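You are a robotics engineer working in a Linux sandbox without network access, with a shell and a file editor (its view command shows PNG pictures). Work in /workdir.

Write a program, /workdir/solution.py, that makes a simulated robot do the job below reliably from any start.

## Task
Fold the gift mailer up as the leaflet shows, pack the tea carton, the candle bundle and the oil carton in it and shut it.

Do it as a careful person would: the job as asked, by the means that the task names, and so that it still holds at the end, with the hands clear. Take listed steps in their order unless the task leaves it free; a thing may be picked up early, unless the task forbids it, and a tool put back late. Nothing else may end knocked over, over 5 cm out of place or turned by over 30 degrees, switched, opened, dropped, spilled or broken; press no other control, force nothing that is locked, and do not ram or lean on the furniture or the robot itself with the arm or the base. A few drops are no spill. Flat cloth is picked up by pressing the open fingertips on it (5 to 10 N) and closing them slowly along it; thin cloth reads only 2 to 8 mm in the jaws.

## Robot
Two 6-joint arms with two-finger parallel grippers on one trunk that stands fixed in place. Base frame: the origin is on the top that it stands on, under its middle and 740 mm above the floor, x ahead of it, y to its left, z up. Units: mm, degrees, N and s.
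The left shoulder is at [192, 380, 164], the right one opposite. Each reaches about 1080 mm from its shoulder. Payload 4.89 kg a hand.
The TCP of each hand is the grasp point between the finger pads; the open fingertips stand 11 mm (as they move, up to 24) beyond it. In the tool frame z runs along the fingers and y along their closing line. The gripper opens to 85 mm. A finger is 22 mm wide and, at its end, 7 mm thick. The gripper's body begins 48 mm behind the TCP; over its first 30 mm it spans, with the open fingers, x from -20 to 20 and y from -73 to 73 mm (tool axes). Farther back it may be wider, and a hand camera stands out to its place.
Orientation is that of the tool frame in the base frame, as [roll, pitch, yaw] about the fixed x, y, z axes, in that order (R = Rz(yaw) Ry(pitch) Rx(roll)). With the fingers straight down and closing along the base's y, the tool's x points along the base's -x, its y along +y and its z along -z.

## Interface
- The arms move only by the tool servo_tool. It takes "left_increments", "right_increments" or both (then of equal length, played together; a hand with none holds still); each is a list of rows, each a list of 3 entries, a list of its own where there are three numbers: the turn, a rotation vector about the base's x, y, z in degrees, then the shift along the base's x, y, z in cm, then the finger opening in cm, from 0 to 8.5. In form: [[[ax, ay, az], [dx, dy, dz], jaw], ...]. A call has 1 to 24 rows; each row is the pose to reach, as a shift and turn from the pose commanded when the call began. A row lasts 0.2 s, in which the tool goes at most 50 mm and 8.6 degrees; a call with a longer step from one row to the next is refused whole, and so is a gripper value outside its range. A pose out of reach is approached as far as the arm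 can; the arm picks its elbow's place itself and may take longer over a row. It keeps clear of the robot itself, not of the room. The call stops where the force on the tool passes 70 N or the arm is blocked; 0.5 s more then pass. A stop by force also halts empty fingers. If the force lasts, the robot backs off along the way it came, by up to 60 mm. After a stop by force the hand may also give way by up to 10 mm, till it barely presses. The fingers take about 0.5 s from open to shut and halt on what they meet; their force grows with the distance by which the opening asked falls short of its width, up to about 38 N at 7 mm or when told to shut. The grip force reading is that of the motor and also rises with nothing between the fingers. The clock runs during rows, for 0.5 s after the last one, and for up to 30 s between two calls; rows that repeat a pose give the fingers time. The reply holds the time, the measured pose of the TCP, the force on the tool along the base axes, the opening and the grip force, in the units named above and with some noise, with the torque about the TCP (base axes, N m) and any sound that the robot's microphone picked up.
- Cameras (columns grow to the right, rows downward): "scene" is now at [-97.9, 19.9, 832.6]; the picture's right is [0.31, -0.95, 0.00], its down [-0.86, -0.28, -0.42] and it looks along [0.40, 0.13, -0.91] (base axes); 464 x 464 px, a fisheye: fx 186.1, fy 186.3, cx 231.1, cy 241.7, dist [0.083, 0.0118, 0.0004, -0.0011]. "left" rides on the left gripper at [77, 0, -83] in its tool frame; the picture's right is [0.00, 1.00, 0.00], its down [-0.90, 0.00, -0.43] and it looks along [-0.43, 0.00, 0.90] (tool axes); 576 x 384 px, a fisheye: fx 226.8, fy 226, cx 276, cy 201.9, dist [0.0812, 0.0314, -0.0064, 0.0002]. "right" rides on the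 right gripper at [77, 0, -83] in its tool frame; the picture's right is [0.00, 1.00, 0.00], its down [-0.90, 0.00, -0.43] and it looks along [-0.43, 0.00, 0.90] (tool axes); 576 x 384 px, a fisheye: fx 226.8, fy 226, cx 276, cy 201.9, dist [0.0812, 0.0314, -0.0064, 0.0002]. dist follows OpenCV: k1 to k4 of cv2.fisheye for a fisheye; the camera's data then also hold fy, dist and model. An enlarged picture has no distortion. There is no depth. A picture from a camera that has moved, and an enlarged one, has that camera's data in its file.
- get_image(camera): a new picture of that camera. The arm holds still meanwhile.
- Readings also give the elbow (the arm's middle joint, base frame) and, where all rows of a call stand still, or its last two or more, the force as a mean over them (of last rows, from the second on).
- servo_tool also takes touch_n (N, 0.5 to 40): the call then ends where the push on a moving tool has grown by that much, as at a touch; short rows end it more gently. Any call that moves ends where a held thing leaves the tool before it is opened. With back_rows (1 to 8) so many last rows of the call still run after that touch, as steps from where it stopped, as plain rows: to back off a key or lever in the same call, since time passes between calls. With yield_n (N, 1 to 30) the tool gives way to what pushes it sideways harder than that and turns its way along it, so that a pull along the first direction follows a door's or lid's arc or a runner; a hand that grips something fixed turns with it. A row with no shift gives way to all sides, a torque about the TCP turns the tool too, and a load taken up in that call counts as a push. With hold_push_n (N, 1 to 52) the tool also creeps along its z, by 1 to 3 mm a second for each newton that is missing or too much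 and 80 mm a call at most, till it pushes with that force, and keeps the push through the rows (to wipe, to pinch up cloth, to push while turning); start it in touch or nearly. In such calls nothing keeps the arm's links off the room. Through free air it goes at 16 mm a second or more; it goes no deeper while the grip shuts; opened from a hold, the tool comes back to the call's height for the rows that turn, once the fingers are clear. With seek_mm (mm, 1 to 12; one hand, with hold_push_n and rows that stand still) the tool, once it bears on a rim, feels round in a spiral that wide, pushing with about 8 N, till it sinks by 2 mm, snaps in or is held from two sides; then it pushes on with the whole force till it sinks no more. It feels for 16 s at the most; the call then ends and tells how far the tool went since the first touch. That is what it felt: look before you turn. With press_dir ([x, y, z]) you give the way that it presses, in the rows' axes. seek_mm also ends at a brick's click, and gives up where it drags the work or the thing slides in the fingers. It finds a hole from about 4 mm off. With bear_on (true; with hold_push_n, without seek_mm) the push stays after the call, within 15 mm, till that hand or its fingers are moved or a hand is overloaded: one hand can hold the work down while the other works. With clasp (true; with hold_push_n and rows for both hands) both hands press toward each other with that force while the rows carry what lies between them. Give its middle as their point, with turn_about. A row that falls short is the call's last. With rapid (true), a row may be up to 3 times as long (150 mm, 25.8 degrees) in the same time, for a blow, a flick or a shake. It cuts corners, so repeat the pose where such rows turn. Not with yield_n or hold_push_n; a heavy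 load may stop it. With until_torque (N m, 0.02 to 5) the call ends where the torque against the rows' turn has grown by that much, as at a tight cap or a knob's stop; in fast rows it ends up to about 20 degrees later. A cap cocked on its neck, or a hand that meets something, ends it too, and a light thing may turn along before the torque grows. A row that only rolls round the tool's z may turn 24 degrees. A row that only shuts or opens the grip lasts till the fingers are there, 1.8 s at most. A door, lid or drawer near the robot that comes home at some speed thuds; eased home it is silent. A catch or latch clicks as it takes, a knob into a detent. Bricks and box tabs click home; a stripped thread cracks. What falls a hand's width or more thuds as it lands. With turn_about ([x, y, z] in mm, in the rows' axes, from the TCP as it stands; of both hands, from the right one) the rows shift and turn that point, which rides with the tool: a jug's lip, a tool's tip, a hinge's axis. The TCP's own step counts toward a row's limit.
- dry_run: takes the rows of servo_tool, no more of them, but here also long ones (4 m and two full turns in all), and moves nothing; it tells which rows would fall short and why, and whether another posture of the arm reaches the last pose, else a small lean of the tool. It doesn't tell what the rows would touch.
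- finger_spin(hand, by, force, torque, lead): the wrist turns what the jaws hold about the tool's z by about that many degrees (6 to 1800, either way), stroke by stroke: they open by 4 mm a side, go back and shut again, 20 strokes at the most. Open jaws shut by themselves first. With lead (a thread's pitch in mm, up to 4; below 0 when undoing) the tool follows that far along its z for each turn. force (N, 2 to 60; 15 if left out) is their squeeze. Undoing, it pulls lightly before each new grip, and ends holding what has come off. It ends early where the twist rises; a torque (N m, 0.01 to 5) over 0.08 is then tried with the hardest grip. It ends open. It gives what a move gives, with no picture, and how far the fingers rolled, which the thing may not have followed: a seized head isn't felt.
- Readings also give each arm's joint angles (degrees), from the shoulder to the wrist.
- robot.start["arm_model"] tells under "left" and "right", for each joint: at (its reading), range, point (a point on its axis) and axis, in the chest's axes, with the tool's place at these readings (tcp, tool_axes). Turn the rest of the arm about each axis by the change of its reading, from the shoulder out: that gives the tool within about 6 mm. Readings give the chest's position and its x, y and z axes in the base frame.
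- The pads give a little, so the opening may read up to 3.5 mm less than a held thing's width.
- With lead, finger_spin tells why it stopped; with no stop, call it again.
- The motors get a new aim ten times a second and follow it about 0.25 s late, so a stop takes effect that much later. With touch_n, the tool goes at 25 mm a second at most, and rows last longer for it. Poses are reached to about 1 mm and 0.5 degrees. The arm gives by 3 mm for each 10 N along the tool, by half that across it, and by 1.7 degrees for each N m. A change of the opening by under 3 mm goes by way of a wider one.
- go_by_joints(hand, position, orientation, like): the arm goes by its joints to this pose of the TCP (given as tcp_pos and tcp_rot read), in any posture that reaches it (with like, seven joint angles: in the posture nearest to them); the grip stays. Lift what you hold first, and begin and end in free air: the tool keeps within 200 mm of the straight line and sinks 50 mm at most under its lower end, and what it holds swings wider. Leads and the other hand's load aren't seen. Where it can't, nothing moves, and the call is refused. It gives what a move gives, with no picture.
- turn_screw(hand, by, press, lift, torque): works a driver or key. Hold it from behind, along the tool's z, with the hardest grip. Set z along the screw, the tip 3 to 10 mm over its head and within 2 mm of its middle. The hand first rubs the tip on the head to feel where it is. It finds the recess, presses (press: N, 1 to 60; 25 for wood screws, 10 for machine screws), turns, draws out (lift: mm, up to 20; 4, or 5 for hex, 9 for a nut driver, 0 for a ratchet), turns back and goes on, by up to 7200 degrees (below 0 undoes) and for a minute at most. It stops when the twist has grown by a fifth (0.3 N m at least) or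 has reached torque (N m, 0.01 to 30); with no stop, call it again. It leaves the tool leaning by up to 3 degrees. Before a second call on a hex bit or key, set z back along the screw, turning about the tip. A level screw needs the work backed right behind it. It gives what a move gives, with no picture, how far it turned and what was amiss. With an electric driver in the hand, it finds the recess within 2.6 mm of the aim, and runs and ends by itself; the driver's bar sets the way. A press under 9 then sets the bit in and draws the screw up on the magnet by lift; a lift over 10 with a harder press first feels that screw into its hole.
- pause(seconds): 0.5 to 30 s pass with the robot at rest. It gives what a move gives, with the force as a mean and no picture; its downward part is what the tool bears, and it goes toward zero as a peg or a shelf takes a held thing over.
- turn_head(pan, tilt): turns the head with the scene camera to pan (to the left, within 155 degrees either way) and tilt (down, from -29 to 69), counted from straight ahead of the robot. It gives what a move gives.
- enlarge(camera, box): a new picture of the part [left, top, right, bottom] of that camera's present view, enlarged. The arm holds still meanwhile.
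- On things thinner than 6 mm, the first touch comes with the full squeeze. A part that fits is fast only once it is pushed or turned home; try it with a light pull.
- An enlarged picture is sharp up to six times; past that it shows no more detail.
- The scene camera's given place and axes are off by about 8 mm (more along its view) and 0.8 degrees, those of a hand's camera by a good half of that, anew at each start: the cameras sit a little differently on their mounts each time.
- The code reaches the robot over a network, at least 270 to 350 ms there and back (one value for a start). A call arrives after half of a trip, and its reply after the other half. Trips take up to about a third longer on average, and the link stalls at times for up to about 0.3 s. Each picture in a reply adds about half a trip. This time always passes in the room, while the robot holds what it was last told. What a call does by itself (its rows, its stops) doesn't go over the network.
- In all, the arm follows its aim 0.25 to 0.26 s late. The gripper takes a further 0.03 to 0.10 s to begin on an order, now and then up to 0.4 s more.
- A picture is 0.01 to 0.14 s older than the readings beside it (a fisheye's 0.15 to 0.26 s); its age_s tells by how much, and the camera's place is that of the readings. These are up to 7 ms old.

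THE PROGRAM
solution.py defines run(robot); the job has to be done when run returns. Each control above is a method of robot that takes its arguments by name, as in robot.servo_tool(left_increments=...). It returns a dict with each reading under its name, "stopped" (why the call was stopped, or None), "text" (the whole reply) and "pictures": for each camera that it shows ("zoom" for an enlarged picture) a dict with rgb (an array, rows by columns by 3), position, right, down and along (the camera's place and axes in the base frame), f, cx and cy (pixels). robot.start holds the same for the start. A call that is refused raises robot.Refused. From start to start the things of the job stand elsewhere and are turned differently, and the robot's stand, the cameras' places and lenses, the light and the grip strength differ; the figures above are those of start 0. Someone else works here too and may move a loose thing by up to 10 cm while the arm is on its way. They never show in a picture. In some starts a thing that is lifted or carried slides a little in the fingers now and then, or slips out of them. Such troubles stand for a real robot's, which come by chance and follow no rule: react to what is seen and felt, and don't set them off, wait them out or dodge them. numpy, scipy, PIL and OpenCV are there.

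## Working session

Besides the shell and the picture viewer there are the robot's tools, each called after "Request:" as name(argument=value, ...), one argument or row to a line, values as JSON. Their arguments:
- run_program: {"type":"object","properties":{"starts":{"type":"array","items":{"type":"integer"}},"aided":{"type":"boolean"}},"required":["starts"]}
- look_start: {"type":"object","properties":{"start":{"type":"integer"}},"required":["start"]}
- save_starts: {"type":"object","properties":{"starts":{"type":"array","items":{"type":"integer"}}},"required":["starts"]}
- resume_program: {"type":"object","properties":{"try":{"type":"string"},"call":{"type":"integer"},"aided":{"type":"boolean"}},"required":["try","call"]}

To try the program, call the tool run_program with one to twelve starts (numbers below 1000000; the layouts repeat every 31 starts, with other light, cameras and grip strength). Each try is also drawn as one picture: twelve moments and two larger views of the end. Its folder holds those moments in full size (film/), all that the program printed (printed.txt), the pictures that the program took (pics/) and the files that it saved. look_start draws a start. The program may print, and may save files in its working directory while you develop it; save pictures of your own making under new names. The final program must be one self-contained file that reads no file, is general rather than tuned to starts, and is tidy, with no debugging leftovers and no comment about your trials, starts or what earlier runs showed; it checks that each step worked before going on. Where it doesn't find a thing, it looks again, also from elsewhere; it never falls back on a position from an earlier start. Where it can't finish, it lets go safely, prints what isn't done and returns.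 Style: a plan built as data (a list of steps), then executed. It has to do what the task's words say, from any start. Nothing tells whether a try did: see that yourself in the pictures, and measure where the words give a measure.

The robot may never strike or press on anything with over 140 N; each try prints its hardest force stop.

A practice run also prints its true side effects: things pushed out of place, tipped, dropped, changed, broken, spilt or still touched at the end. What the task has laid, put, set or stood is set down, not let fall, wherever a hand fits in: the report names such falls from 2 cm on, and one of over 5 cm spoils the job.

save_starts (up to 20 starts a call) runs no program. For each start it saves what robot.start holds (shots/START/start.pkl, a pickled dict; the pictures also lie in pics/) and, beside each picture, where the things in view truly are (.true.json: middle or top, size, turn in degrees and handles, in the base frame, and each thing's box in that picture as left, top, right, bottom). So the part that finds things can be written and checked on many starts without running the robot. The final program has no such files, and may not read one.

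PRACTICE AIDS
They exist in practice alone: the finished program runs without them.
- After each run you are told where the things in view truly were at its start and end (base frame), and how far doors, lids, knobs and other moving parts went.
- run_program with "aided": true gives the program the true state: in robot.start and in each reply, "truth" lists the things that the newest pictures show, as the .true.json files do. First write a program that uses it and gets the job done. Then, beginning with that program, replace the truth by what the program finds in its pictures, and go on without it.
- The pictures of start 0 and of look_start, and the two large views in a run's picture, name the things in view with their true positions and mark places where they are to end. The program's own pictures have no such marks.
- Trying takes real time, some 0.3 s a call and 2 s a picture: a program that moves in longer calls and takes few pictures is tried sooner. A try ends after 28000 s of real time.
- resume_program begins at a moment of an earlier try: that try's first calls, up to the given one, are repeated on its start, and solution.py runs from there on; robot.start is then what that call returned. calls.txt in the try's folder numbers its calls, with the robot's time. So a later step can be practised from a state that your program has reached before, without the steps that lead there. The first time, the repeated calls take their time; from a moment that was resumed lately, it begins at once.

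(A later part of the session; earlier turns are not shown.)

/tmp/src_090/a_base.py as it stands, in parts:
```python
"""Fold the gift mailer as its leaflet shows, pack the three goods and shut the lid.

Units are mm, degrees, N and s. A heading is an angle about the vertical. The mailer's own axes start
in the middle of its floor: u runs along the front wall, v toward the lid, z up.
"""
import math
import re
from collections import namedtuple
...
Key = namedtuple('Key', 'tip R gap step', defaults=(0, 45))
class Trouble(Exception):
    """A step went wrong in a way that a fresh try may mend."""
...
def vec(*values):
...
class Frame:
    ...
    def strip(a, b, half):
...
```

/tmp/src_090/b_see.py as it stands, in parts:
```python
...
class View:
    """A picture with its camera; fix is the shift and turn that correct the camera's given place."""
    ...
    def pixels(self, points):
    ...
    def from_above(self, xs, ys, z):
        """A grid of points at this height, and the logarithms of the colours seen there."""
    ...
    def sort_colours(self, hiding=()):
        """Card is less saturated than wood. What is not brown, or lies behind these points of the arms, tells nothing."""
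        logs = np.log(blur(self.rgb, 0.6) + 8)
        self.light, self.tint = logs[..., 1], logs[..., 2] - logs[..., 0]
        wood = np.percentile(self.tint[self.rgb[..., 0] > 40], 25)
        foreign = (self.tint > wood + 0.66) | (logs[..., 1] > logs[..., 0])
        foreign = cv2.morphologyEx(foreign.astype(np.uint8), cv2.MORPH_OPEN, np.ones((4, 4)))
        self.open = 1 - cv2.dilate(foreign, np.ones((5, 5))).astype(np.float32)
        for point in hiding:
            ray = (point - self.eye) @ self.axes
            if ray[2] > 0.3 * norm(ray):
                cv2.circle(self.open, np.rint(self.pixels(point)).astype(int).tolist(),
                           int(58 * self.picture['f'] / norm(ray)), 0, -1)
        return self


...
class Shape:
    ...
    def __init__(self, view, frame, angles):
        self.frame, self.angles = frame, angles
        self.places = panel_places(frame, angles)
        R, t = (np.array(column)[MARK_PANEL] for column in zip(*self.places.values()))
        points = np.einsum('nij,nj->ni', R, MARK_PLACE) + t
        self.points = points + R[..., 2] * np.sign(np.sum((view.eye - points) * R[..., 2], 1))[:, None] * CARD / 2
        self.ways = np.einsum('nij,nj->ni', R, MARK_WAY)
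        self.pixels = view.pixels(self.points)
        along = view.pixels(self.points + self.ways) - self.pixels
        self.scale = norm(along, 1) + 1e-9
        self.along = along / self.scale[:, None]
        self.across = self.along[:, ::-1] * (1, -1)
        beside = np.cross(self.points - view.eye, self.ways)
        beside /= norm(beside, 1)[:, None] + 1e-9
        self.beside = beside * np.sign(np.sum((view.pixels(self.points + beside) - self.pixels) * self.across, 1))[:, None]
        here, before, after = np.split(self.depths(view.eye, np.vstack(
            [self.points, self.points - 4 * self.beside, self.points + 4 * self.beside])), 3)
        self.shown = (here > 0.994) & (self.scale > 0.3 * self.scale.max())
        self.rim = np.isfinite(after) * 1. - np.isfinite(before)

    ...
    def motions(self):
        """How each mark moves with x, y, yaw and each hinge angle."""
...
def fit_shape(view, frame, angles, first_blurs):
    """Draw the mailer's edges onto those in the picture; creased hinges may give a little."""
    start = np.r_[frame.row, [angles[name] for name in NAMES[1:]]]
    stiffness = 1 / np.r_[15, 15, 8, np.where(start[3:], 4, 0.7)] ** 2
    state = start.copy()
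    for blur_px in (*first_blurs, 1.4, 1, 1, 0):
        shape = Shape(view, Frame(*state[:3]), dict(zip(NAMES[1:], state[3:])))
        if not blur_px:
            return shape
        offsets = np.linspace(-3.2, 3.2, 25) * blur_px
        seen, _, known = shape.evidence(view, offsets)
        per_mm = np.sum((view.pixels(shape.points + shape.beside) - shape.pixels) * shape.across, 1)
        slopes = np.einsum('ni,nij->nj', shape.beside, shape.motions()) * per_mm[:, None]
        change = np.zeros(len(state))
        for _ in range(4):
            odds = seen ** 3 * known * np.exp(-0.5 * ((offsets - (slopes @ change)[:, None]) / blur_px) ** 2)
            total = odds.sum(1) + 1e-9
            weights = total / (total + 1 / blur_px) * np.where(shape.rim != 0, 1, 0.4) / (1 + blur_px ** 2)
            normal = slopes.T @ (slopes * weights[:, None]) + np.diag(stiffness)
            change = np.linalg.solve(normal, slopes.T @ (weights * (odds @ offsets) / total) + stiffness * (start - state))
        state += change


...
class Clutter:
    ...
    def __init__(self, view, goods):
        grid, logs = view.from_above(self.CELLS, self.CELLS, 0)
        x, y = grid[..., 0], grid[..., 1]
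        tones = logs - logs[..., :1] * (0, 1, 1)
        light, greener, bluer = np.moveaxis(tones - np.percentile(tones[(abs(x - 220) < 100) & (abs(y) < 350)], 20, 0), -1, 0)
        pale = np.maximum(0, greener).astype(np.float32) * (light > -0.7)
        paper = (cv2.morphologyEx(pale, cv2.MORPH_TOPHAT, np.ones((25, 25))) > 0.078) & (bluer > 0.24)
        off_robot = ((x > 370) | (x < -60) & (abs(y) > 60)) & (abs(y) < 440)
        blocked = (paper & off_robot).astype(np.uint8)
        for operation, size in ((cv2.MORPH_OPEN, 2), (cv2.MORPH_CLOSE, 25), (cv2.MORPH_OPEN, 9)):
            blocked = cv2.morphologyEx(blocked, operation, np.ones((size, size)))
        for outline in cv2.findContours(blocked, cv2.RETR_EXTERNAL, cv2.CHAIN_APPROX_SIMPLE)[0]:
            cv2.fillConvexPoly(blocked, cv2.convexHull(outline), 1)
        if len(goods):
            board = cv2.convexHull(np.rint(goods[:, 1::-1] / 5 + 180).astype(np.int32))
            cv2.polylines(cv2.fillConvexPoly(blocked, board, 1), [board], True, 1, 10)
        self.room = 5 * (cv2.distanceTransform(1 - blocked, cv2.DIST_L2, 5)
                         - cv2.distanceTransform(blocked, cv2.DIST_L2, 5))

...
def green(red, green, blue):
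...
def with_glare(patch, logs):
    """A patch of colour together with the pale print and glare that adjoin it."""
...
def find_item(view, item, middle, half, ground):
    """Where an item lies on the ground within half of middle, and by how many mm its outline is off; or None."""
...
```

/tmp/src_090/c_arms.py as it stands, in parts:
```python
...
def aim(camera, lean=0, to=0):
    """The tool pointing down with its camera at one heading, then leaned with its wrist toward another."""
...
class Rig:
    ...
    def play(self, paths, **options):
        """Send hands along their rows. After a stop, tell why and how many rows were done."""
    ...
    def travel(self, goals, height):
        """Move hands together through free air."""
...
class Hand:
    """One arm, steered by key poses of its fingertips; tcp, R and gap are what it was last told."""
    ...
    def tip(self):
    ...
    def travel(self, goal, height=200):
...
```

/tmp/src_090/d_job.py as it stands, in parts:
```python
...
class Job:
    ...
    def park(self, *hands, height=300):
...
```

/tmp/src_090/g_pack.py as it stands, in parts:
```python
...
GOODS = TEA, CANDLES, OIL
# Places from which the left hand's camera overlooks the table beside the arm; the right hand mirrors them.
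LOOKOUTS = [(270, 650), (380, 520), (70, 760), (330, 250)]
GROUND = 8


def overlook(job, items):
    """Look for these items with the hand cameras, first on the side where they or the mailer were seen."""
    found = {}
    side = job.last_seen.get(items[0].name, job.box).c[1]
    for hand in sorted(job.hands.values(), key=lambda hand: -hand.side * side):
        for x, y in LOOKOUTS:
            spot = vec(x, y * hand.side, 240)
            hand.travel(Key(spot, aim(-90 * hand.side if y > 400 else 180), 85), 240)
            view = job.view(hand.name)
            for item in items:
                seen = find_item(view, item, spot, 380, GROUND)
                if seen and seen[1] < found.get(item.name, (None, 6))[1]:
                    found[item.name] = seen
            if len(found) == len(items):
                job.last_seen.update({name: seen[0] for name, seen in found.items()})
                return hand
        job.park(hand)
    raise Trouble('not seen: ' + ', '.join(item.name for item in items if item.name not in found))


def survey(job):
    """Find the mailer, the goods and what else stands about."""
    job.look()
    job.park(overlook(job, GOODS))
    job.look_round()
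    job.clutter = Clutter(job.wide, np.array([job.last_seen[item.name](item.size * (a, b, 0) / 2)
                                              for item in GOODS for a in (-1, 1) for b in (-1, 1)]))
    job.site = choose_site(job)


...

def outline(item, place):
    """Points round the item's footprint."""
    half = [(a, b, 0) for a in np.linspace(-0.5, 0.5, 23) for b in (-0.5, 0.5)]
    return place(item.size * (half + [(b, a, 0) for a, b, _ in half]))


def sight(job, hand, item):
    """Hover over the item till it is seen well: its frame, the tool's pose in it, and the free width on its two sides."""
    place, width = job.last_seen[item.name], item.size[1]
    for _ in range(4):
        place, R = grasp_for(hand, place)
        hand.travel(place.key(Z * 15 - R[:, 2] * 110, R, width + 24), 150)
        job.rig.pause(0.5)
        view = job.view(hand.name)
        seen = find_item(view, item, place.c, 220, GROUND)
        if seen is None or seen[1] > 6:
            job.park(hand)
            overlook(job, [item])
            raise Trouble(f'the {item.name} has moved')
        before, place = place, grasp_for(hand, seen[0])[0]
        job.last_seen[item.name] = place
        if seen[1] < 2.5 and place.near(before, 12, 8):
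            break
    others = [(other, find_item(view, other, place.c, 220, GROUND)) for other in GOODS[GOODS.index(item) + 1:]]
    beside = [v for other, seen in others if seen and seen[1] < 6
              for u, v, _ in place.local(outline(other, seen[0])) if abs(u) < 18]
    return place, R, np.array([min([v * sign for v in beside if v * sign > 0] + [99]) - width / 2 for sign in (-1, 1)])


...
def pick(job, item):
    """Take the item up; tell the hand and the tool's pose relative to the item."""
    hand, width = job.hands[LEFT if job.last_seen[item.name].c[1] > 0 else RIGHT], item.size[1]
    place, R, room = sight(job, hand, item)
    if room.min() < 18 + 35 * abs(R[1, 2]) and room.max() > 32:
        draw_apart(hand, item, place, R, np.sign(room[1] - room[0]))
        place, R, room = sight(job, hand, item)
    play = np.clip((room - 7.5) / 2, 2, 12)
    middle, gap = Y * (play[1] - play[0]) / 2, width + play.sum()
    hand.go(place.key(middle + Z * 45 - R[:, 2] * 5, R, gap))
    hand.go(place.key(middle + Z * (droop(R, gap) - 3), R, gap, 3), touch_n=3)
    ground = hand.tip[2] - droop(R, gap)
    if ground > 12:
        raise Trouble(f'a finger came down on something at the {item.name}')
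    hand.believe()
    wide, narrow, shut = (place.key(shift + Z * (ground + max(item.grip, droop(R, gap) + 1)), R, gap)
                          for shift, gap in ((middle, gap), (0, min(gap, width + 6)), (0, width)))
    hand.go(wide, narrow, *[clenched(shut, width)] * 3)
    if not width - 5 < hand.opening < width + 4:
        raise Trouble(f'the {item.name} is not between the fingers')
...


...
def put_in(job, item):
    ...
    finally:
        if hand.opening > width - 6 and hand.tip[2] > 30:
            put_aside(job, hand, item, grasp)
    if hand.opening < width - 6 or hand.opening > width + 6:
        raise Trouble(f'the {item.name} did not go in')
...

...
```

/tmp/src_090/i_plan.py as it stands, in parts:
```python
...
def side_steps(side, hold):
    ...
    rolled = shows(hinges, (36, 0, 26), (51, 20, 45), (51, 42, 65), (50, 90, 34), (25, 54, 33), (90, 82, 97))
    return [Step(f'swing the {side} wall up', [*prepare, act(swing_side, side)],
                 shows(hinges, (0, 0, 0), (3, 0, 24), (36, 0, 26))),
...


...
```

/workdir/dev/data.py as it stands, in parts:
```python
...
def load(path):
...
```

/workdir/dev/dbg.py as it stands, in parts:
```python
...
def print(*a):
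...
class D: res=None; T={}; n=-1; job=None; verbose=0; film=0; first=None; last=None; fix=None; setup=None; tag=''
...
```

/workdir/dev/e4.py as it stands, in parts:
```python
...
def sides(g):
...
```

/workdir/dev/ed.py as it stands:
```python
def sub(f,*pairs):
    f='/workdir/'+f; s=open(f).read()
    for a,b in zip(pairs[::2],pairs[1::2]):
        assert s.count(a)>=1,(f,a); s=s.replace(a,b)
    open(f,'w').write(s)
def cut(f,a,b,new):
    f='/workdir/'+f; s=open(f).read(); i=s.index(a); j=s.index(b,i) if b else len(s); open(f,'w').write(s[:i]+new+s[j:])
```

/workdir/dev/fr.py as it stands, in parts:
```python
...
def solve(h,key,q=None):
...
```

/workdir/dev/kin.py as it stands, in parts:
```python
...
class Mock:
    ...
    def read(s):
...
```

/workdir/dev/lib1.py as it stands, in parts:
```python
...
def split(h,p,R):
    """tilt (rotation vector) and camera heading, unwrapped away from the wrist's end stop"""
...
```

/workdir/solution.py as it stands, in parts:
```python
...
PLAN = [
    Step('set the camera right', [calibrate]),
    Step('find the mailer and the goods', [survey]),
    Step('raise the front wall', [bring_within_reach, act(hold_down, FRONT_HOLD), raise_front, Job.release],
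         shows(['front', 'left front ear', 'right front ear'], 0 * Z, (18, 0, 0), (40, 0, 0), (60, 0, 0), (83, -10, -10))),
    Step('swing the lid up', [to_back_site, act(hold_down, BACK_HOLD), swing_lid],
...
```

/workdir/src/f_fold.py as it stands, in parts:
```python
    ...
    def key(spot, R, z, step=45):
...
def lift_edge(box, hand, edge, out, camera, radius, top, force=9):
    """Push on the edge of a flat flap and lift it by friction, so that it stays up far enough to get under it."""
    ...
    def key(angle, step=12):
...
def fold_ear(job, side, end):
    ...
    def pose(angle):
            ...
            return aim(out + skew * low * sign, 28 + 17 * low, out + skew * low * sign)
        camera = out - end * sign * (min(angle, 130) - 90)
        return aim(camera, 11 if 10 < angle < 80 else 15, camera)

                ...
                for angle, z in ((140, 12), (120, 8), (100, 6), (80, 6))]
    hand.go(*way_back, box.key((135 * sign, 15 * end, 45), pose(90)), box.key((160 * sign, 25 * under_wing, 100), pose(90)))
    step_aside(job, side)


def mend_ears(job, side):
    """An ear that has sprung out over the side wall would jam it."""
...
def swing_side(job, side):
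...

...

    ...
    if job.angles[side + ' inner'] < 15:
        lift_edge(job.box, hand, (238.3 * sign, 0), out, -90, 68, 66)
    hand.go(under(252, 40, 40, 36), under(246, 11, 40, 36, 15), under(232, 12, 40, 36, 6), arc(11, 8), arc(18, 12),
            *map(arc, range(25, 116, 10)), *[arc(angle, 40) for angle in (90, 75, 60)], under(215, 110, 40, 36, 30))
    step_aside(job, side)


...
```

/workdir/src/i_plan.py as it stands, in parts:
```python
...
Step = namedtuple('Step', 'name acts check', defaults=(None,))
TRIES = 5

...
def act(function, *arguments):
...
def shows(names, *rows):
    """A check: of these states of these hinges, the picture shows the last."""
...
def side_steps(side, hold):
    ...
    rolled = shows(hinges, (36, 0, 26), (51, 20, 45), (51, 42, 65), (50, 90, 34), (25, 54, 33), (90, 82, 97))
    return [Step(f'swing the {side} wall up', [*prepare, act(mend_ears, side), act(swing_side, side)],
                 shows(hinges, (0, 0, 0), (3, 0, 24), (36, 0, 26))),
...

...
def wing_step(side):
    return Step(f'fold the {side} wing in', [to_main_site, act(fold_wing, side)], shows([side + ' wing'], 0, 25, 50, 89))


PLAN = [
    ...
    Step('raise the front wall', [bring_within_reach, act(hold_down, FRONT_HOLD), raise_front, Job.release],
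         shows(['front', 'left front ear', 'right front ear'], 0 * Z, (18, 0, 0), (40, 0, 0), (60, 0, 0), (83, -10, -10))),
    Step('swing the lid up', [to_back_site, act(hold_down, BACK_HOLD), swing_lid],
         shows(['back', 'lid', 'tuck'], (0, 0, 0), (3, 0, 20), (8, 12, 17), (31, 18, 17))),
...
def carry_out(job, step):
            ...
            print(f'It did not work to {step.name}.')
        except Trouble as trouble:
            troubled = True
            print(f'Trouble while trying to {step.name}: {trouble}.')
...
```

```bash
cd /workdir; sed -n 10,22p runs/096_start120/log.txt | cut -c1-130; cat runs/097_start120/log.txt | cut -c1-130
```

```text
  [19] R:122,-22,21 F(1,-1,-0) g0  | 273,-1,y-90 RFE71
  [21] R:106,-15,20 F(1,-1,1) g0  | 273,-1,y-90 F85 RFE91
  [23] R:90,-14,20 F(2,-1,-0) g0  | 273,-1,y-90 RBE89 RFE110
  [25] R:74,-18,20 F(1,0,1) g0  | 273,-1,y-90 RBE85 RFE129
  [27] R:57,-30,19 F(0,-0,0) g0  | 273,-1,y-90 F81 RFE153
  [30] R:68,-23,24 F(0,2,-1) g0  | 273,-1,y-90 RFE137
  [32] R:85,-21,24 F(-0,0,0) g0  | 273,-1,y-90 RFE120
  [34] R:100,-22,25 F(0,0,1) g0  | 273,-1,y-90 RFE100
  [36] R:113,-25,24 F(-1,-1,0) g0  | 273,-1,y-90 RFE90
  [38] R:135,-16,45 F(-0,-1,-0) g0  | 273,-1,y-90 
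  [40] R:161,0,98 F(-0,0,0) g0  | 273,-1,y-90 
  [42] R:161,-0,110 F(0,0,0) g0  | 273,-1,y-90 
  [44] R:116,51,189 F(0,1,0) g0  | 273,-1,y-90 
[1] t=610 ok resume 
  [2] look1 err [0.6, 2.1, 0.2] [66] | 273,-1,y-90 B89 F87 LFE90 LI99 LO90 LT80 L-28 RBE69 RFE89
  [4] R:229,2,192 F(0,1,-0) g0  | 274,-1,y-90 
  [6] R:122,24,21 F(0,-1,0) g0  | 274,-1,y-90 L-36 RBE73 RG-4
  [8] R:58,31,19 F(-0,0,0) g0  | 274,-1,y-90 RBE156
  [11] R:162,-3,100 F(-0,0,-0) g0  | 274,-1,y-90 RBE93
  [13] R:230,1,189 F(-0,1,0) g0  | 274,-1,y-90 
  [14] look1 err [0.0, 1.8, 0.0] [87] | 274,-1,y-90 
  [16] R:252,1,22 F(0,-0,-0) g0  | 274,-1,y-90 
  [18] R:252,1,6 F(-1,-0,0) g0  | 274,-1,y-90 
  [20] R:254,-1,2 F(0,0,-0) g0  | 274,-1,y-90 
  [22] R:254,-1,0 F(0,-1,3) g0  | 274,-1,y-90 
  [24] R:245,-1,0 F(12,-1,5) g0  | 275,-1,y-90 
  [26] R:212,-1,60 F(3,-1,3) g0  | 275,-1,y-90 RI47 RT14
  [28] R:206,-1,62 F(2,-1,4) g0  | 275,-1,y-90 RI56 RT11
  [30] R:259,-1,43 F(-0,-0,1) g0  | 275,-1,y-90 RI25 RT-1
  [32] R:179,-7,81 F(1,-1,-0) g0  | 275,-1,y-90 RI47 RO28 RT10
  [34] R:225,-4,105 F(0,1,-0) g0  | 275,-1,y-90 RI26 RO40 RT1
  [36] R:232,1,190 F(1,-1,1) g0  | 275,-1,y-90 
  [37] look1 err [-0.0, 1.7, -0.0] [36, 0, 26] | 275,-1,y-90 
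[37] t=676 ok swing the right wall up 
The mailer is folded, packed and shut.
  [39] R:792,75,301 F(-1,0,-1) g0  | 275,-1,y-90 
  [41] L:-50,-3,176 F(1,0,1) g0  | 275,0,y-90 T12
  [43] L:-788,75,299 F(0,0,0) g0  | 275,0,y-90 
```

```bash
cd /workdir; python3 - <<'E'
import sys; sys.path.insert(0,'dev')
from ed import *
sub('src/i_plan.py',"[*prepare, act(mend_ears, side), act(swing_side, side)]","[*prepare, act(swing_side, side)]",
"        except Trouble as trouble:\n            troubled = True","        except (Trouble, ValueError, cv2.error) as trouble:\n            troubled = True")
sub('src/f_fold.py',"""        lift_edge(job.box, hand, (238.3 * sign, 0), out, -90, 68, 66)
""","""        lift_edge(job.box, hand, (238.3 * sign, 0), out, -90, 68, 66)
    else:
        mend_ears(job, side)
""","camera = out - end * sign * (min(angle, 130) - 90)","camera = out - end * sign * (np.clip(angle, 90 * end, 130) - 90)")
E
grep -h "lost its hold\|off tea\|off can\|off oil\|did not go in\|not between" runs/0[78]*/log.txt | cut -c1-120 | head -20; grep -n "pack the\|tea\b" runs/088_start62/log.txt | cut -c1-120; awk '$1>=250 && $1<=300{printf "%s:%s ",$1,substr($4,1,3)}' runs/088_start62/calls.txt; grep "roll the right" runs/088_start62/log.txt
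```

```text
Trouble while trying to pack the tea carton: the tea carton did not go in.
Trouble while trying to pack the oil carton: the oil carton is not between the fingers.
Trouble while trying to pack the oil carton: the oil carton is not between the fingers.
  [38] off tea 2.7 [2.2, -0.0, -3.1]
  [62] off can 4.8 [1.7, -0.3, -6.5]
  [81] off oil 5.7 [4.0, 0.4, -2.1]
  [317] off can -0.4 [-3.1, 0.6, -6.6]
  [336] off oil 2.5 [0.5, -0.2, -1.5]
  [351] off can 1.8 [-2.1, 0.3, -6.2]
  [370] off oil 4.8 [0.0, 0.4, -1.6]
  [307] off can 2.4 [-1.2, -0.4, -7.8]
  [337] off oil 1.1 [-2.3, -0.1, -1.7]
  [277] off tea -3.9 [-1.3, -0.1, -4.5]
  [301] off can 1.1 [-1.5, -0.6, -6.2]
  [320] off oil 11.5 [0.2, 0.0, -1.9]
  [341] off tea 0.1 [-2.0, 0.3, -0.8]
  [265] off tea 7.9 [6.4, 0.4, -4.2]
  [289] off can 7.8 [5.3, 0.0, -6.3]
  [308] off oil 7.2 [4.4, 0.1, -3.0]
  [318] off tea -0.8 [-5.2, 0.1, -4.4]
30:[279] t=711 ok pack the tea carton tea [-16, 34, 13] y-180 t0
34:[309] t=774 ok pack the candle bundle tea [-16, 34, 13] y-180 t0 | can [-15, -25, 13] y-180 t0
35:[328] t=813 ok pack the oil carton tea [-17, 34, 13] y-180 t0 | can [-20, -26, 13] y-179 t0 | oil [62, 4, 15] y-90 t0
42:[383] t=957 ok tuck the flap in and shut the lid tea [-18, 31, 13] y-180 t0 | can [-20, -27, 13] y-179 t0 | oil [61, 
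250:ser 251:ser 252:ser 253:enl 254:ser 255:ser 256:ser 257:pau 258:get 259:ser 260:ser 261:ser 262:ser 263:ser 264:ser 265:pau 266:get 267:enl 268:ser 269:ser 270:ser 271:ser 272:ser 273:ser 274:ser 275:ser 276:ser 277:ser 278:enl 279:enl 280:ser 281:pau 282:get 283:ser 284:ser 285:ser 286:ser 287:ser 288:ser 289:ser 290:ser 291:ser 292:pau 293:get 294:ser 295:ser 296:ser 297:ser 298:ser 299:pau 300:get [253] t=655 ok roll the right wall in and lock its tabs 
```

```bash
cd /workdir; python3 - <<'E'
import sys; sys.path.insert(0,'dev')
from ed import *
sub('src/g_pack.py',"""def outline(item, place):""","""def holds(hand, item):
    return -7.5 < hand.opening - item.size[1] < 5


def outline(item, place):""","if not width - 5 < hand.opening < width + 4:","if not holds(hand, item):",
"if hand.opening > width - 6 and hand.tip[2] > 30:","if holds(hand, item) and hand.tip[2] > 30:",
"if hand.opening < width - 6 or hand.opening > width + 6:","if not holds(hand, item):")
E
cat > /tmp/inj.py <<'E'
D.verbose=0; D.slips={'tea':(2,0.6),'can':(2,1.0),'oil':(3,1.0)}; D.cnt={}
_go=Hand.go
def go(self,*keys,**k):
    n=D.tag[9:12]
    if k.get('holding') and n in D.slips:
        D.cnt[n]=D.cnt.get(n,0)+1
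        if D.cnt[n]==D.slips[n][0]:
            _go(self,*keys[:max(1,int(len(keys)*D.slips[n][1]))],**k); h=self.here
            print('  slip',n,self.tip.round())
            for g in (h.gap+22,h.gap+22,h.gap,h.gap): self.rig.play({self:[(self.tcp,self.R,g)]*2})
            raise Trouble('the hand lost its hold')
    return _go(self,*keys,**k)
Hand.go=go
E
python3 dev/rs.py "$(cat /tmp/inj.py)" "088_start62:253:pack the tea::INNER_LEFT_HOLD"
```

```text
(no output)
```

Request:
resume_program(
  try="088_start62",
  call=253,
  aided=true,
)

```text
start 62: the program ran to its end; ended at 1181 s after 233 calls; force stops 0; side effects: gift oil was dropped, not set down; oil carton was let fall 7 cm into its place; picture: runs/098_start62/film.png
truly, at the start (base frame, mm): gift mailer middle [206.0, 221.0, 2.0], turned 106.0 degrees; tea carton middle [333.0, 618.0, 18.0], turned -91.0 degrees; gift mailer inside top [202.0, 220.0, 3.0], turned 106.0 degrees; candle bundle middle [173.0, 625.0, 18.0], turned -96.0 degrees; oil carton middle [253.0, 622.0, 20.0], turned -91.0 degrees; gift mailer left front ear middle [330.0, 128.0, 2.0], turned to -0.0 degrees (shut 90.0, open 0.0); order board middle [248.0, 622.0, 4.0], turned -93.0 degrees; gift mailer left inner wall middle [262.0, 22.0, 2.0], turned to 0.0 degrees (shut 90.0, open 0.0); gift mailer left wall top middle [252.0, 57.0, 2.0], turned to 0.0 degrees (shut 90.0, open 0.0); gift mailer left outer wall middle [242.0, 93.0, 2.0], turned to 0.0 degrees (shut 90.0, open 0.0); gift mailer front wall middle [297.0, 247.0, 2.0], turned to 0.0 degrees (shut 90.0, open 0.0); gift mailer left back ear middle [148.0, 77.0, 2.0], turned to 0.0 degrees (shut 90.0, open 0.0)
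truly, at the end (base frame, mm): gift mailer middle [321.0, -4.0, 2.0], turned -92.0 degrees; tea carton middle [353.0, 8.0, 13.0], turned 88.0 degrees; gift mailer inside top [325.0, -4.0, 3.0], turned -92.0 degrees; candle bundle middle [296.0, 14.0, 13.0], turned 88.0 degrees; oil carton middle [323.0, -77.0, 15.0], turned 178.0 degrees; order board middle [248.0, 622.0, 4.0], turned -93.0 degrees
truly, parts that move: gift mailer left front ear turns from 90 (shut) to 0 (open) degrees: -0 at the start, -36.1 to 153.7 on the way, 89.6 at the end; gift mailer left inner wall turns from 90 (shut) to 0 (open) degrees: 0 at the start, 0 to 108.9 on the way, 95.6 at the end; gift mailer left wall top turns from 90 (shut) to 0 (open) degrees: 0 at the start, -0.9 to 98.1 on the way, 83.8 at the end; gift mailer left outer wall turns from 90 (shut) to 0 (open) degrees: 0 at the start, 0 to 90.4 on the way, 89.6 at the end; gift mailer front wall turns from 90 (shut) to 0 (open) degrees: 0 at the start, 0 to 149 on the way, 84.1 at the end; gift mailer left back ear turns from 90 (shut) to 0 (open) degrees: 0 at the start, -74.8 to 149.4 on the way, 89.6 at the end; gift mailer back wall turns from 90 (shut) to 0 (open) degrees: -0 at the start, -0 to 160.1 on the way, 91.1 at the end; gift mailer right front ear turns from 90 (shut) to 0 (open) degrees: -0 at the start, -36.1 to 152.8 on the way, 89.5 at the end
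Trouble while trying to pack the tea carton: the hand lost its hold.
Trouble while trying to pack the tea carton: not seen: tea carton.
Trouble while trying to pack the tea carton: not seen: tea carton.
Trouble while trying to pack the tea carton: the tea carton has moved.
Trouble while trying to pack the candle bundle: the hand lost its hold.
Trouble while trying to pack the candle bundle: the candle bundle has moved.
Trouble while trying to pack the oil carton: the hand lost its hold.
The mailer is folded, packed and shut.
```

```bash
cd /workdir; cat runs/098_start62/log.txt | cut -c1-170
```

```text
[1] t=655 ok resume 
  slip tea [376. 324.  61.]
Trouble while trying to pack the tea carton: the hand lost its hold.
  [20] no tea
  [23] no tea
  [26] no tea
  [28] find tea [0.0, 2.0, 7.0] 6.2
  [30] no tea
  [32] no tea
  [35] no tea
  [37] no tea
  [39] no tea
  [41] no tea
Trouble while trying to pack the tea carton: not seen: tea carton.
  [44] no tea
  [47] no tea
  [50] no tea
  [52] find tea [-0.0, 2.0, 8.0] 6.3
  [54] no tea
  [56] no tea
  [59] no tea
  [61] no tea
  [63] no tea
  [65] no tea
Trouble while trying to pack the tea carton: not seen: tea carton.
  [68] no tea
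  [71] no tea
  [74] no tea
  [76] find tea [-1.0, 5.0, 14.0] 5.8
Trouble while trying to pack the tea carton: the tea carton has moved.
  [79] no tea
  [82] find tea [1.0, 3.0, 6.0] 2.4
  [85] no can
  [85] no oil
[105] t=877 ok pack the tea carton tea [-12, 35, 13] y-180 t0
  slip can [300. 255.  42.]
Trouble while trying to pack the candle bundle: the hand lost its hold.
  [121] no can
  [124] no can
  [127] no can
  [129] no can
  [131] no can
Trouble while trying to pack the candle bundle: the candle bundle has moved.
  [136] no can
  [139] no oil
[155] t=982 ok pack the candle bundle tea [-13, 34, 13] y-180 t0 | can [-18, -24, 13] y-180 t0
  slip oil [328. -37.  87.]
Trouble while trying to pack the oil carton: the hand lost its hold.
  [176] find oil [5.0, 2.0, 1.0] 2.6
[176] t=1024 ok pack the oil carton tea [-13, 34, 13] y-180 t0 | can [-18, -24, 13] y-180 t0 | oil [71, 4, 21] y-89 t133
  [191] look1 err [-0.4, -0.1, 0.2] [89] | 323,-3,y-91 B86 F88 LBE90 LFE90 LI96 LO90 LT84 L-31 RBE90 RFE90 RI99 RG90 RO90 RT80 T11
[191] t=1070 ok fold the right wing in 
  [205] look1 err [0.2, -0.1, 0.2] [89] | 321,-3,y-91 LG89
[205] t=1108 ok fold the left wing in 
  [229] STOP row 4 (left hand): the held thing left the tool; 
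  [232] look1 err [-0.3, -0.1, 0.4] [92, 88] | 321,-4,y-92 B91 F84 L91 T88
[232] t=1175 ok tuck the flap in and shut the lid tea [-13, 32, 13] y-180 t0 | can [-17, -26, 13] y-180 t0 | oil [73, 5, 15] y-90 t180
The mailer is folded, packed and shut.
```

```bash
cd /workdir; cat > /tmp/v.py <<'E'
import sys; sys.path.insert(0,'/workdir/dev')
from vt import *
d='/workdir/runs/098_start62'; S=[(int(f[-8:-5]),json.load(open(f))) for f in sorted(glob.glob(d+'/snap_*.json'))]
S=[(n,s) for n,s in S if s['cam'] in('left','right')]; P=[f for f in sorted(glob.glob(d+'/pics/*.png')) if f.endswith(('left.png','right.png'))][-len(S):]
ims=[]
for (n,s),f in zip(S,P):
    if n in(28,82):
        p=load(f); v=View(p,np.array(s['fix'][s['cam']])); t=[t for t in s['truth'] if t['name']=='tea carton'][0]; print(n,t['centre'],t['yaw'],t['tilt'])
        span=np.arange(-150,150,1.25); grid,logs=v.from_above(t['centre'][0]+span,t['centre'][1]+span,17)
        m=cv2.morphologyEx(green(*np.moveaxis(logs,-1,0)).astype(np.uint8),cv2.MORPH_OPEN,np.ones((4,4))); g=with_glare(m,logs)
        a=(np.exp(logs)-8).clip(0,255).astype(np.uint8); b=a.copy(); b[g]=(255,0,0); b[m>0]=(0,0,255)
        ims.append(np.hstack([p['rgb'][:,:,:],cv2.resize(a,(384,384)),cv2.resize(b,(384,384))]))
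Image.fromarray(np.vstack(ims)).save('/tmp/s.png')
E
python3 /tmp/v.py
```

```text
28 [379.0, 325.0, 10.0] 160.0 0
82 [379.0, 325.0, 10.0] 160.0 0
```

View /tmp/s.png

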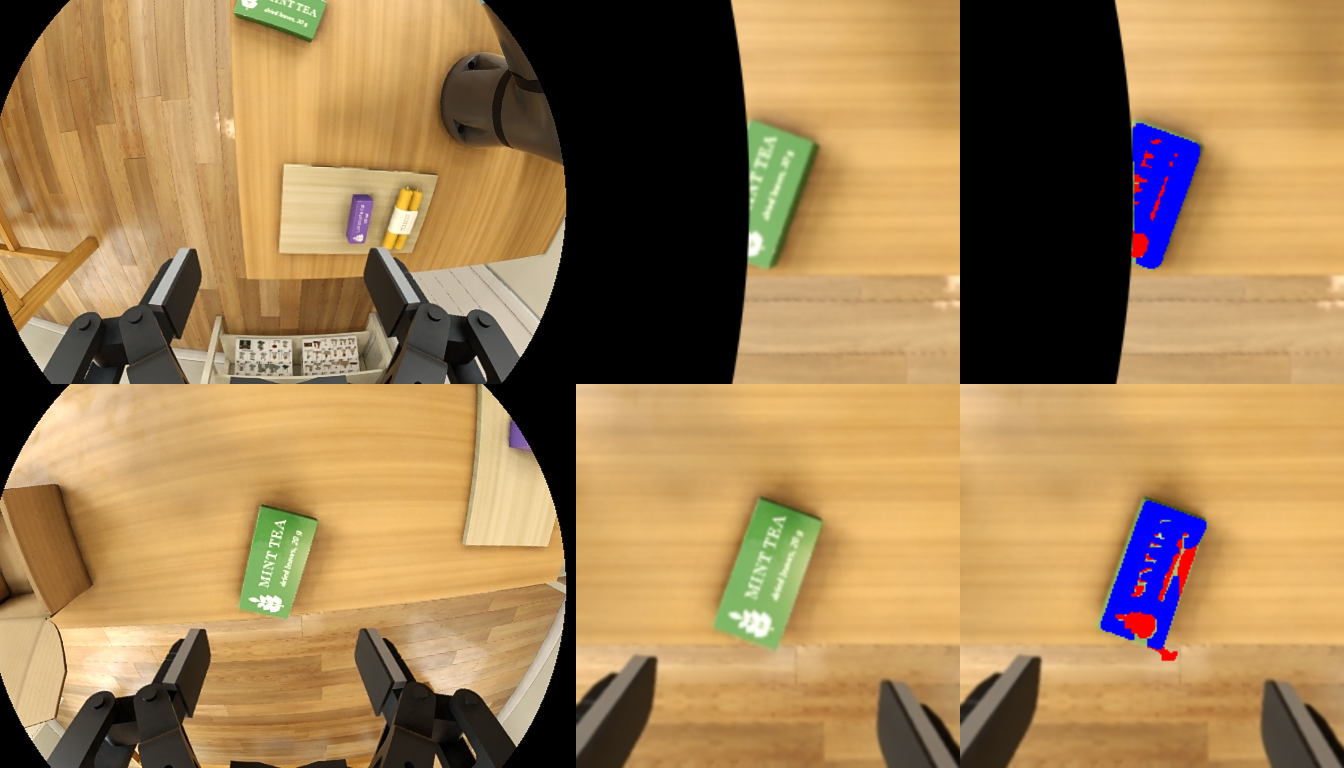

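```bash
cd /workdir; python3 - <<'E'
import sys; sys.path.insert(0,'dev')
from ed import *
cut('src/g_pack.py','def overlook(job, items):','def survey(job):','''def overlook(job, items):
    """Look for these items with the hand cameras, first on the side where they or the mailer were seen.
    If no view is good, a poor one still tells where to look more closely."""
    misfits = {item.name: 14 for item in items}
    side = job.last_seen.get(items[0].name, job.box).c[1]
    for hand in sorted(job.hands.values(), key=lambda hand: -hand.side * side):
        for x, y in LOOKOUTS:
            spot = vec(x, y * hand.side, 240)
            hand.travel(Key(spot, aim(-90 * hand.side if y > 300 else 180), 85), 240)
            view = job.view(hand.name)
            for item in items:
                seen = find_item(view, item, spot, 380, GROUND)
                if seen and seen[1] < misfits[item.name]:
                    job.last_seen[item.name], misfits[item.name] = seen
            if max(misfits.values()) < 6:
                return job.park(hand)
        job.park(hand)
    if max(misfits.values()) >= 14:
        raise Trouble('not seen: ' + ', '.join(name for name in misfits if misfits[name] >= 14))


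''')
sub('src/g_pack.py',"LOOKOUTS = [(270, 650), (380, 520), (70, 760), (330, 250)]","LOOKOUTS = [(270, 650), (380, 520), (70, 760), (345, 340), (330, 250)]",
"job.park(overlook(job, GOODS))","overlook(job, GOODS)",
"""        if seen is None or seen[1] > 6:
            job.park(hand)""","""        if seen is None or seen[1] > 10:
            job.park(hand)""",
"""            break
    others = [""","""            break
    if seen[1] > 6:
        raise Trouble(f'the {item.name} is not seen well')
    others = [""")
sub('src/i_plan.py',"TRIES = 5","TRIES = 7")
E
sed -n '/^def overlook/,/^def survey/p' src/g_pack.py; for n in 0 22; do Q=12 python3 mock.py $n "
def fi(v,it,c,*a):
    S.cnt=getattr(S,'cnt',0)+1
    return (fr(T[it.name]),9. if S.cnt<31 else 1.) if abs(fr(T[it.name]).c[1]-c[1])<400 else None
S.find_item=fi; S.is_packed=lambda *a:True; del S.PLAN[2:]" | tail -8; done
```

```text
def overlook(job, items):
    """Look for these items with the hand cameras, first on the side where they or the mailer were seen.
    If no view is good, a poor one still tells where to look more closely."""
    misfits = {item.name: 14 for item in items}
    side = job.last_seen.get(items[0].name, job.box).c[1]
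    for hand in sorted(job.hands.values(), key=lambda hand: -hand.side * side):
        for x, y in LOOKOUTS:
            spot = vec(x, y * hand.side, 240)
            hand.travel(Key(spot, aim(-90 * hand.side if y > 300 else 180), 85), 240)
            view = job.view(hand.name)
            for item in items:
                seen = find_item(view, item, spot, 380, GROUND)
                if seen and seen[1] < misfits[item.name]:
                    job.last_seen[item.name], misfits[item.name] = seen
            if max(misfits.values()) < 6:
                return job.park(hand)
        job.park(hand)
    if max(misfits.values()) >= 14:
        raise Trouble('not seen: ' + ', '.join(name for name in misfits if misfits[name] >= 14))


def survey(job):
The mailer is folded, packed and shut.
t 94
The mailer is folded, packed and shut.
t 79
```

```bash
cd /workdir; python3 - <<'E'
import sys; sys.path.insert(0,'dev')
from ed import *
sub('src/g_pack.py',"""                return job.park(hand)
        job.park(hand)
    if max(misfits.values()) >= 14:
        raise Trouble('not seen: ' + ', '.join(name for name in misfits if misfits[name] >= 14))
""","""                job.park(hand)
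                return
        job.park(hand)
    missing = [name for name, misfit in misfits.items() if misfit == WORST_MISFIT]
    if missing:
        raise Trouble('not seen: ' + ', '.join(missing))
""","misfits = {item.name: 14 for item in items}","misfits = {item.name: WORST_MISFIT for item in items}",
"GROUND = 8\n","GROUND, WORST_MISFIT = 8, 14\n")
sub('src/a_base.py','''"""Fold the gift mailer as its leaflet shows, pack the three goods and shut the lid.

''','''"""Fold the gift mailer as its leaflet shows, pack the three goods and shut the lid.

PLAN, at the end of this file, lists the steps, each with its acts and a check. A model of the mailer's
panels is fitted to the head camera's pictures to tell where it lies and how far each hinge is folded.
One hand holds the mailer down while the other folds.

''')
E
./mk.sh; python3 - <<'E'
import ast,re,collections
src=open('/workdir/solution.py').read(); t=ast.parse(src)
words=collections.Counter(re.findall(r'\w+',src))
for n in ast.walk(t):
    if isinstance(n,(ast.FunctionDef,ast.ClassDef)) and words[n.name]<2: print('unused def',n.name)
    if isinstance(n,ast.FunctionDef):
        st={x.id for x in ast.walk(n) if isinstance(x,ast.Name) and isinstance(x.ctx,ast.Store)}|{a.arg for a in n.args.args}
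        ld={x.id for x in ast.walk(n) if isinstance(x,ast.Name) and isinstance(x.ctx,ast.Load)}
        u=st-ld-{'_','self'}
        if u: print(n.name,'unused',u)
for n in t.body:
    if isinstance(n,ast.Assign):
        for x in ast.walk(n.targets[0]):
            if isinstance(x,ast.Name) and words[x.id]<2: print('unused const',x.id)
for i,l in enumerate(src.split('\n'),1):
    if len(l)>120: print(i,len(l),l.strip()[:70])
E
```

```text
unused def run
unused def __call__
213 122 """Card is less saturated than wood. What is not brown, or lies behind
281 123 self.beside = beside * np.sign(np.sum((view.pixels(self.points + besid
360 123 change = np.linalg.solve(normal, slopes.T @ (weights * (odds @ offsets
396 126 light, greener, bluer = np.moveaxis(tones - np.percentile(tones[(abs(x
1262 124 hand.go(*way_back, box.key((135 * sign, 15 * end, 45), pose(90)), box.
1437 122 """Hover over the item till it is seen well: its frame, the tool's pos
1724 121 return Step(f'fold the {side} wing in', [to_main_site, act(fold_wing, 
1731 123 shows(['front', 'left front ear', 'right front ear'], 0 * Z, (18, 0, 0
```

```bash
cd /workdir; python3 - <<'E'
import sys; sys.path.insert(0,'dev')
from ed import *
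sub('src/b_see.py','"""Card is less saturated than wood. What is not brown, or lies behind these points of the arms, tells nothing."""',
'"""Card is less saturated than wood. What is not brown, or is behind these points of the arms, is left out."""',
"""        self.beside = beside * np.sign(np.sum((view.pixels(self.points + beside) - self.pixels) * self.across, 1))[:, None]
""","""        per_mm = np.sum((view.pixels(self.points + beside) - self.pixels) * self.across, 1)
        self.beside, self.per_mm = beside * np.sign(per_mm)[:, None], abs(per_mm)
""","""        per_mm = np.sum((view.pixels(shape.points + shape.beside) - shape.pixels) * shape.across, 1)
        slopes = np.einsum('ni,nij->nj', shape.beside, shape.motions()) * per_mm[:, None]
""","""        slopes = np.einsum('ni,nij->nj', shape.beside, shape.motions()) * shape.per_mm[:, None]
""","""            change = np.linalg.solve(normal, slopes.T @ (weights * (odds @ offsets) / total) + stiffness * (start - state))
""","""            pull = slopes.T @ (weights * (odds @ offsets) / total) + stiffness * (start - state)
            change = np.linalg.solve(normal, pull)
""","""        light, greener, bluer = np.moveaxis(tones - np.percentile(tones[(abs(x - 220) < 100) & (abs(y) < 350)], 20, 0), -1, 0)
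""","""        table = np.percentile(tones[(abs(x - 220) < 100) & (abs(y) < 350)], 20, 0)
        light, greener, bluer = np.moveaxis(tones - table, -1, 0)
""")
sub('src/f_fold.py',"""    hand.go(*way_back, box.key((135 * sign, 15 * end, 45), pose(90)), box.key((160 * sign, 25 * under_wing, 100), pose(90)))
""","""    hand.go(*way_back, box.key((135 * sign, 15 * end, 45), pose(90)),
            box.key((160 * sign, 25 * under_wing, 100), pose(90)))
""")
sub('src/g_pack.py','"""Hover over the item till it is seen well: its frame, the tool\'s pose in it, and the free width on its two sides."""','"""Hover over the item till it is seen well: its frame, the tool\'s pose in it, and the room on its two sides."""')
sub('src/i_plan.py',"""    return Step(f'fold the {side} wing in', [to_main_site, act(fold_wing, side)], shows([side + ' wing'], 0, 25, 50, 89))
""","""    return Step(f'fold the {side} wing in', [to_main_site, act(fold_wing, side)],
                shows([side + ' wing'], 0, 25, 50, 89))
""","""         shows(['front', 'left front ear', 'right front ear'], 0 * Z, (18, 0, 0), (40, 0, 0), (60, 0, 0), (83, -10, -10))),
""","""         shows(['front', 'left front ear', 'right front ear'],
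               (0, 0, 0), (18, 0, 0), (40, 0, 0), (60, 0, 0), (83, -10, -10))),
""")
E
for n in 0 22; do Q=12 python3 mock.py $n | tail -12; done; ./mk.sh 'pass'; cp -r src /tmp/src_099
```

```text
push left (152-92j) 180 256.0
push left (205+56j) 270 128.0
   !! 156 raise_side: left elbow 2
   !! 186 raise_side: right elbow 2
The mailer is folded, packed and shut.
t 892
   !! 172 swing_side/lift_edge/press/shift: left elbow 1
   !! 173 swing_side/lift_edge/press/shift: left elbow 1
   !! 185 raise_side: left elbow 0
   !! 186 roll_side: left elbow 1
   !! 205 swing_side/lift_edge/lower: right elbow 1
   !! 206 swing_side/lift_edge: right elbow 1
   !! 207 swing_side/lift_edge/press/shift: right elbow 1
   !! 208 swing_side/lift_edge/press/shift: right elbow 1
   !! 215 raise_side: right elbow 0
   !! 216 roll_side: right elbow 1
The mailer is folded, packed and shut.
t 955
```

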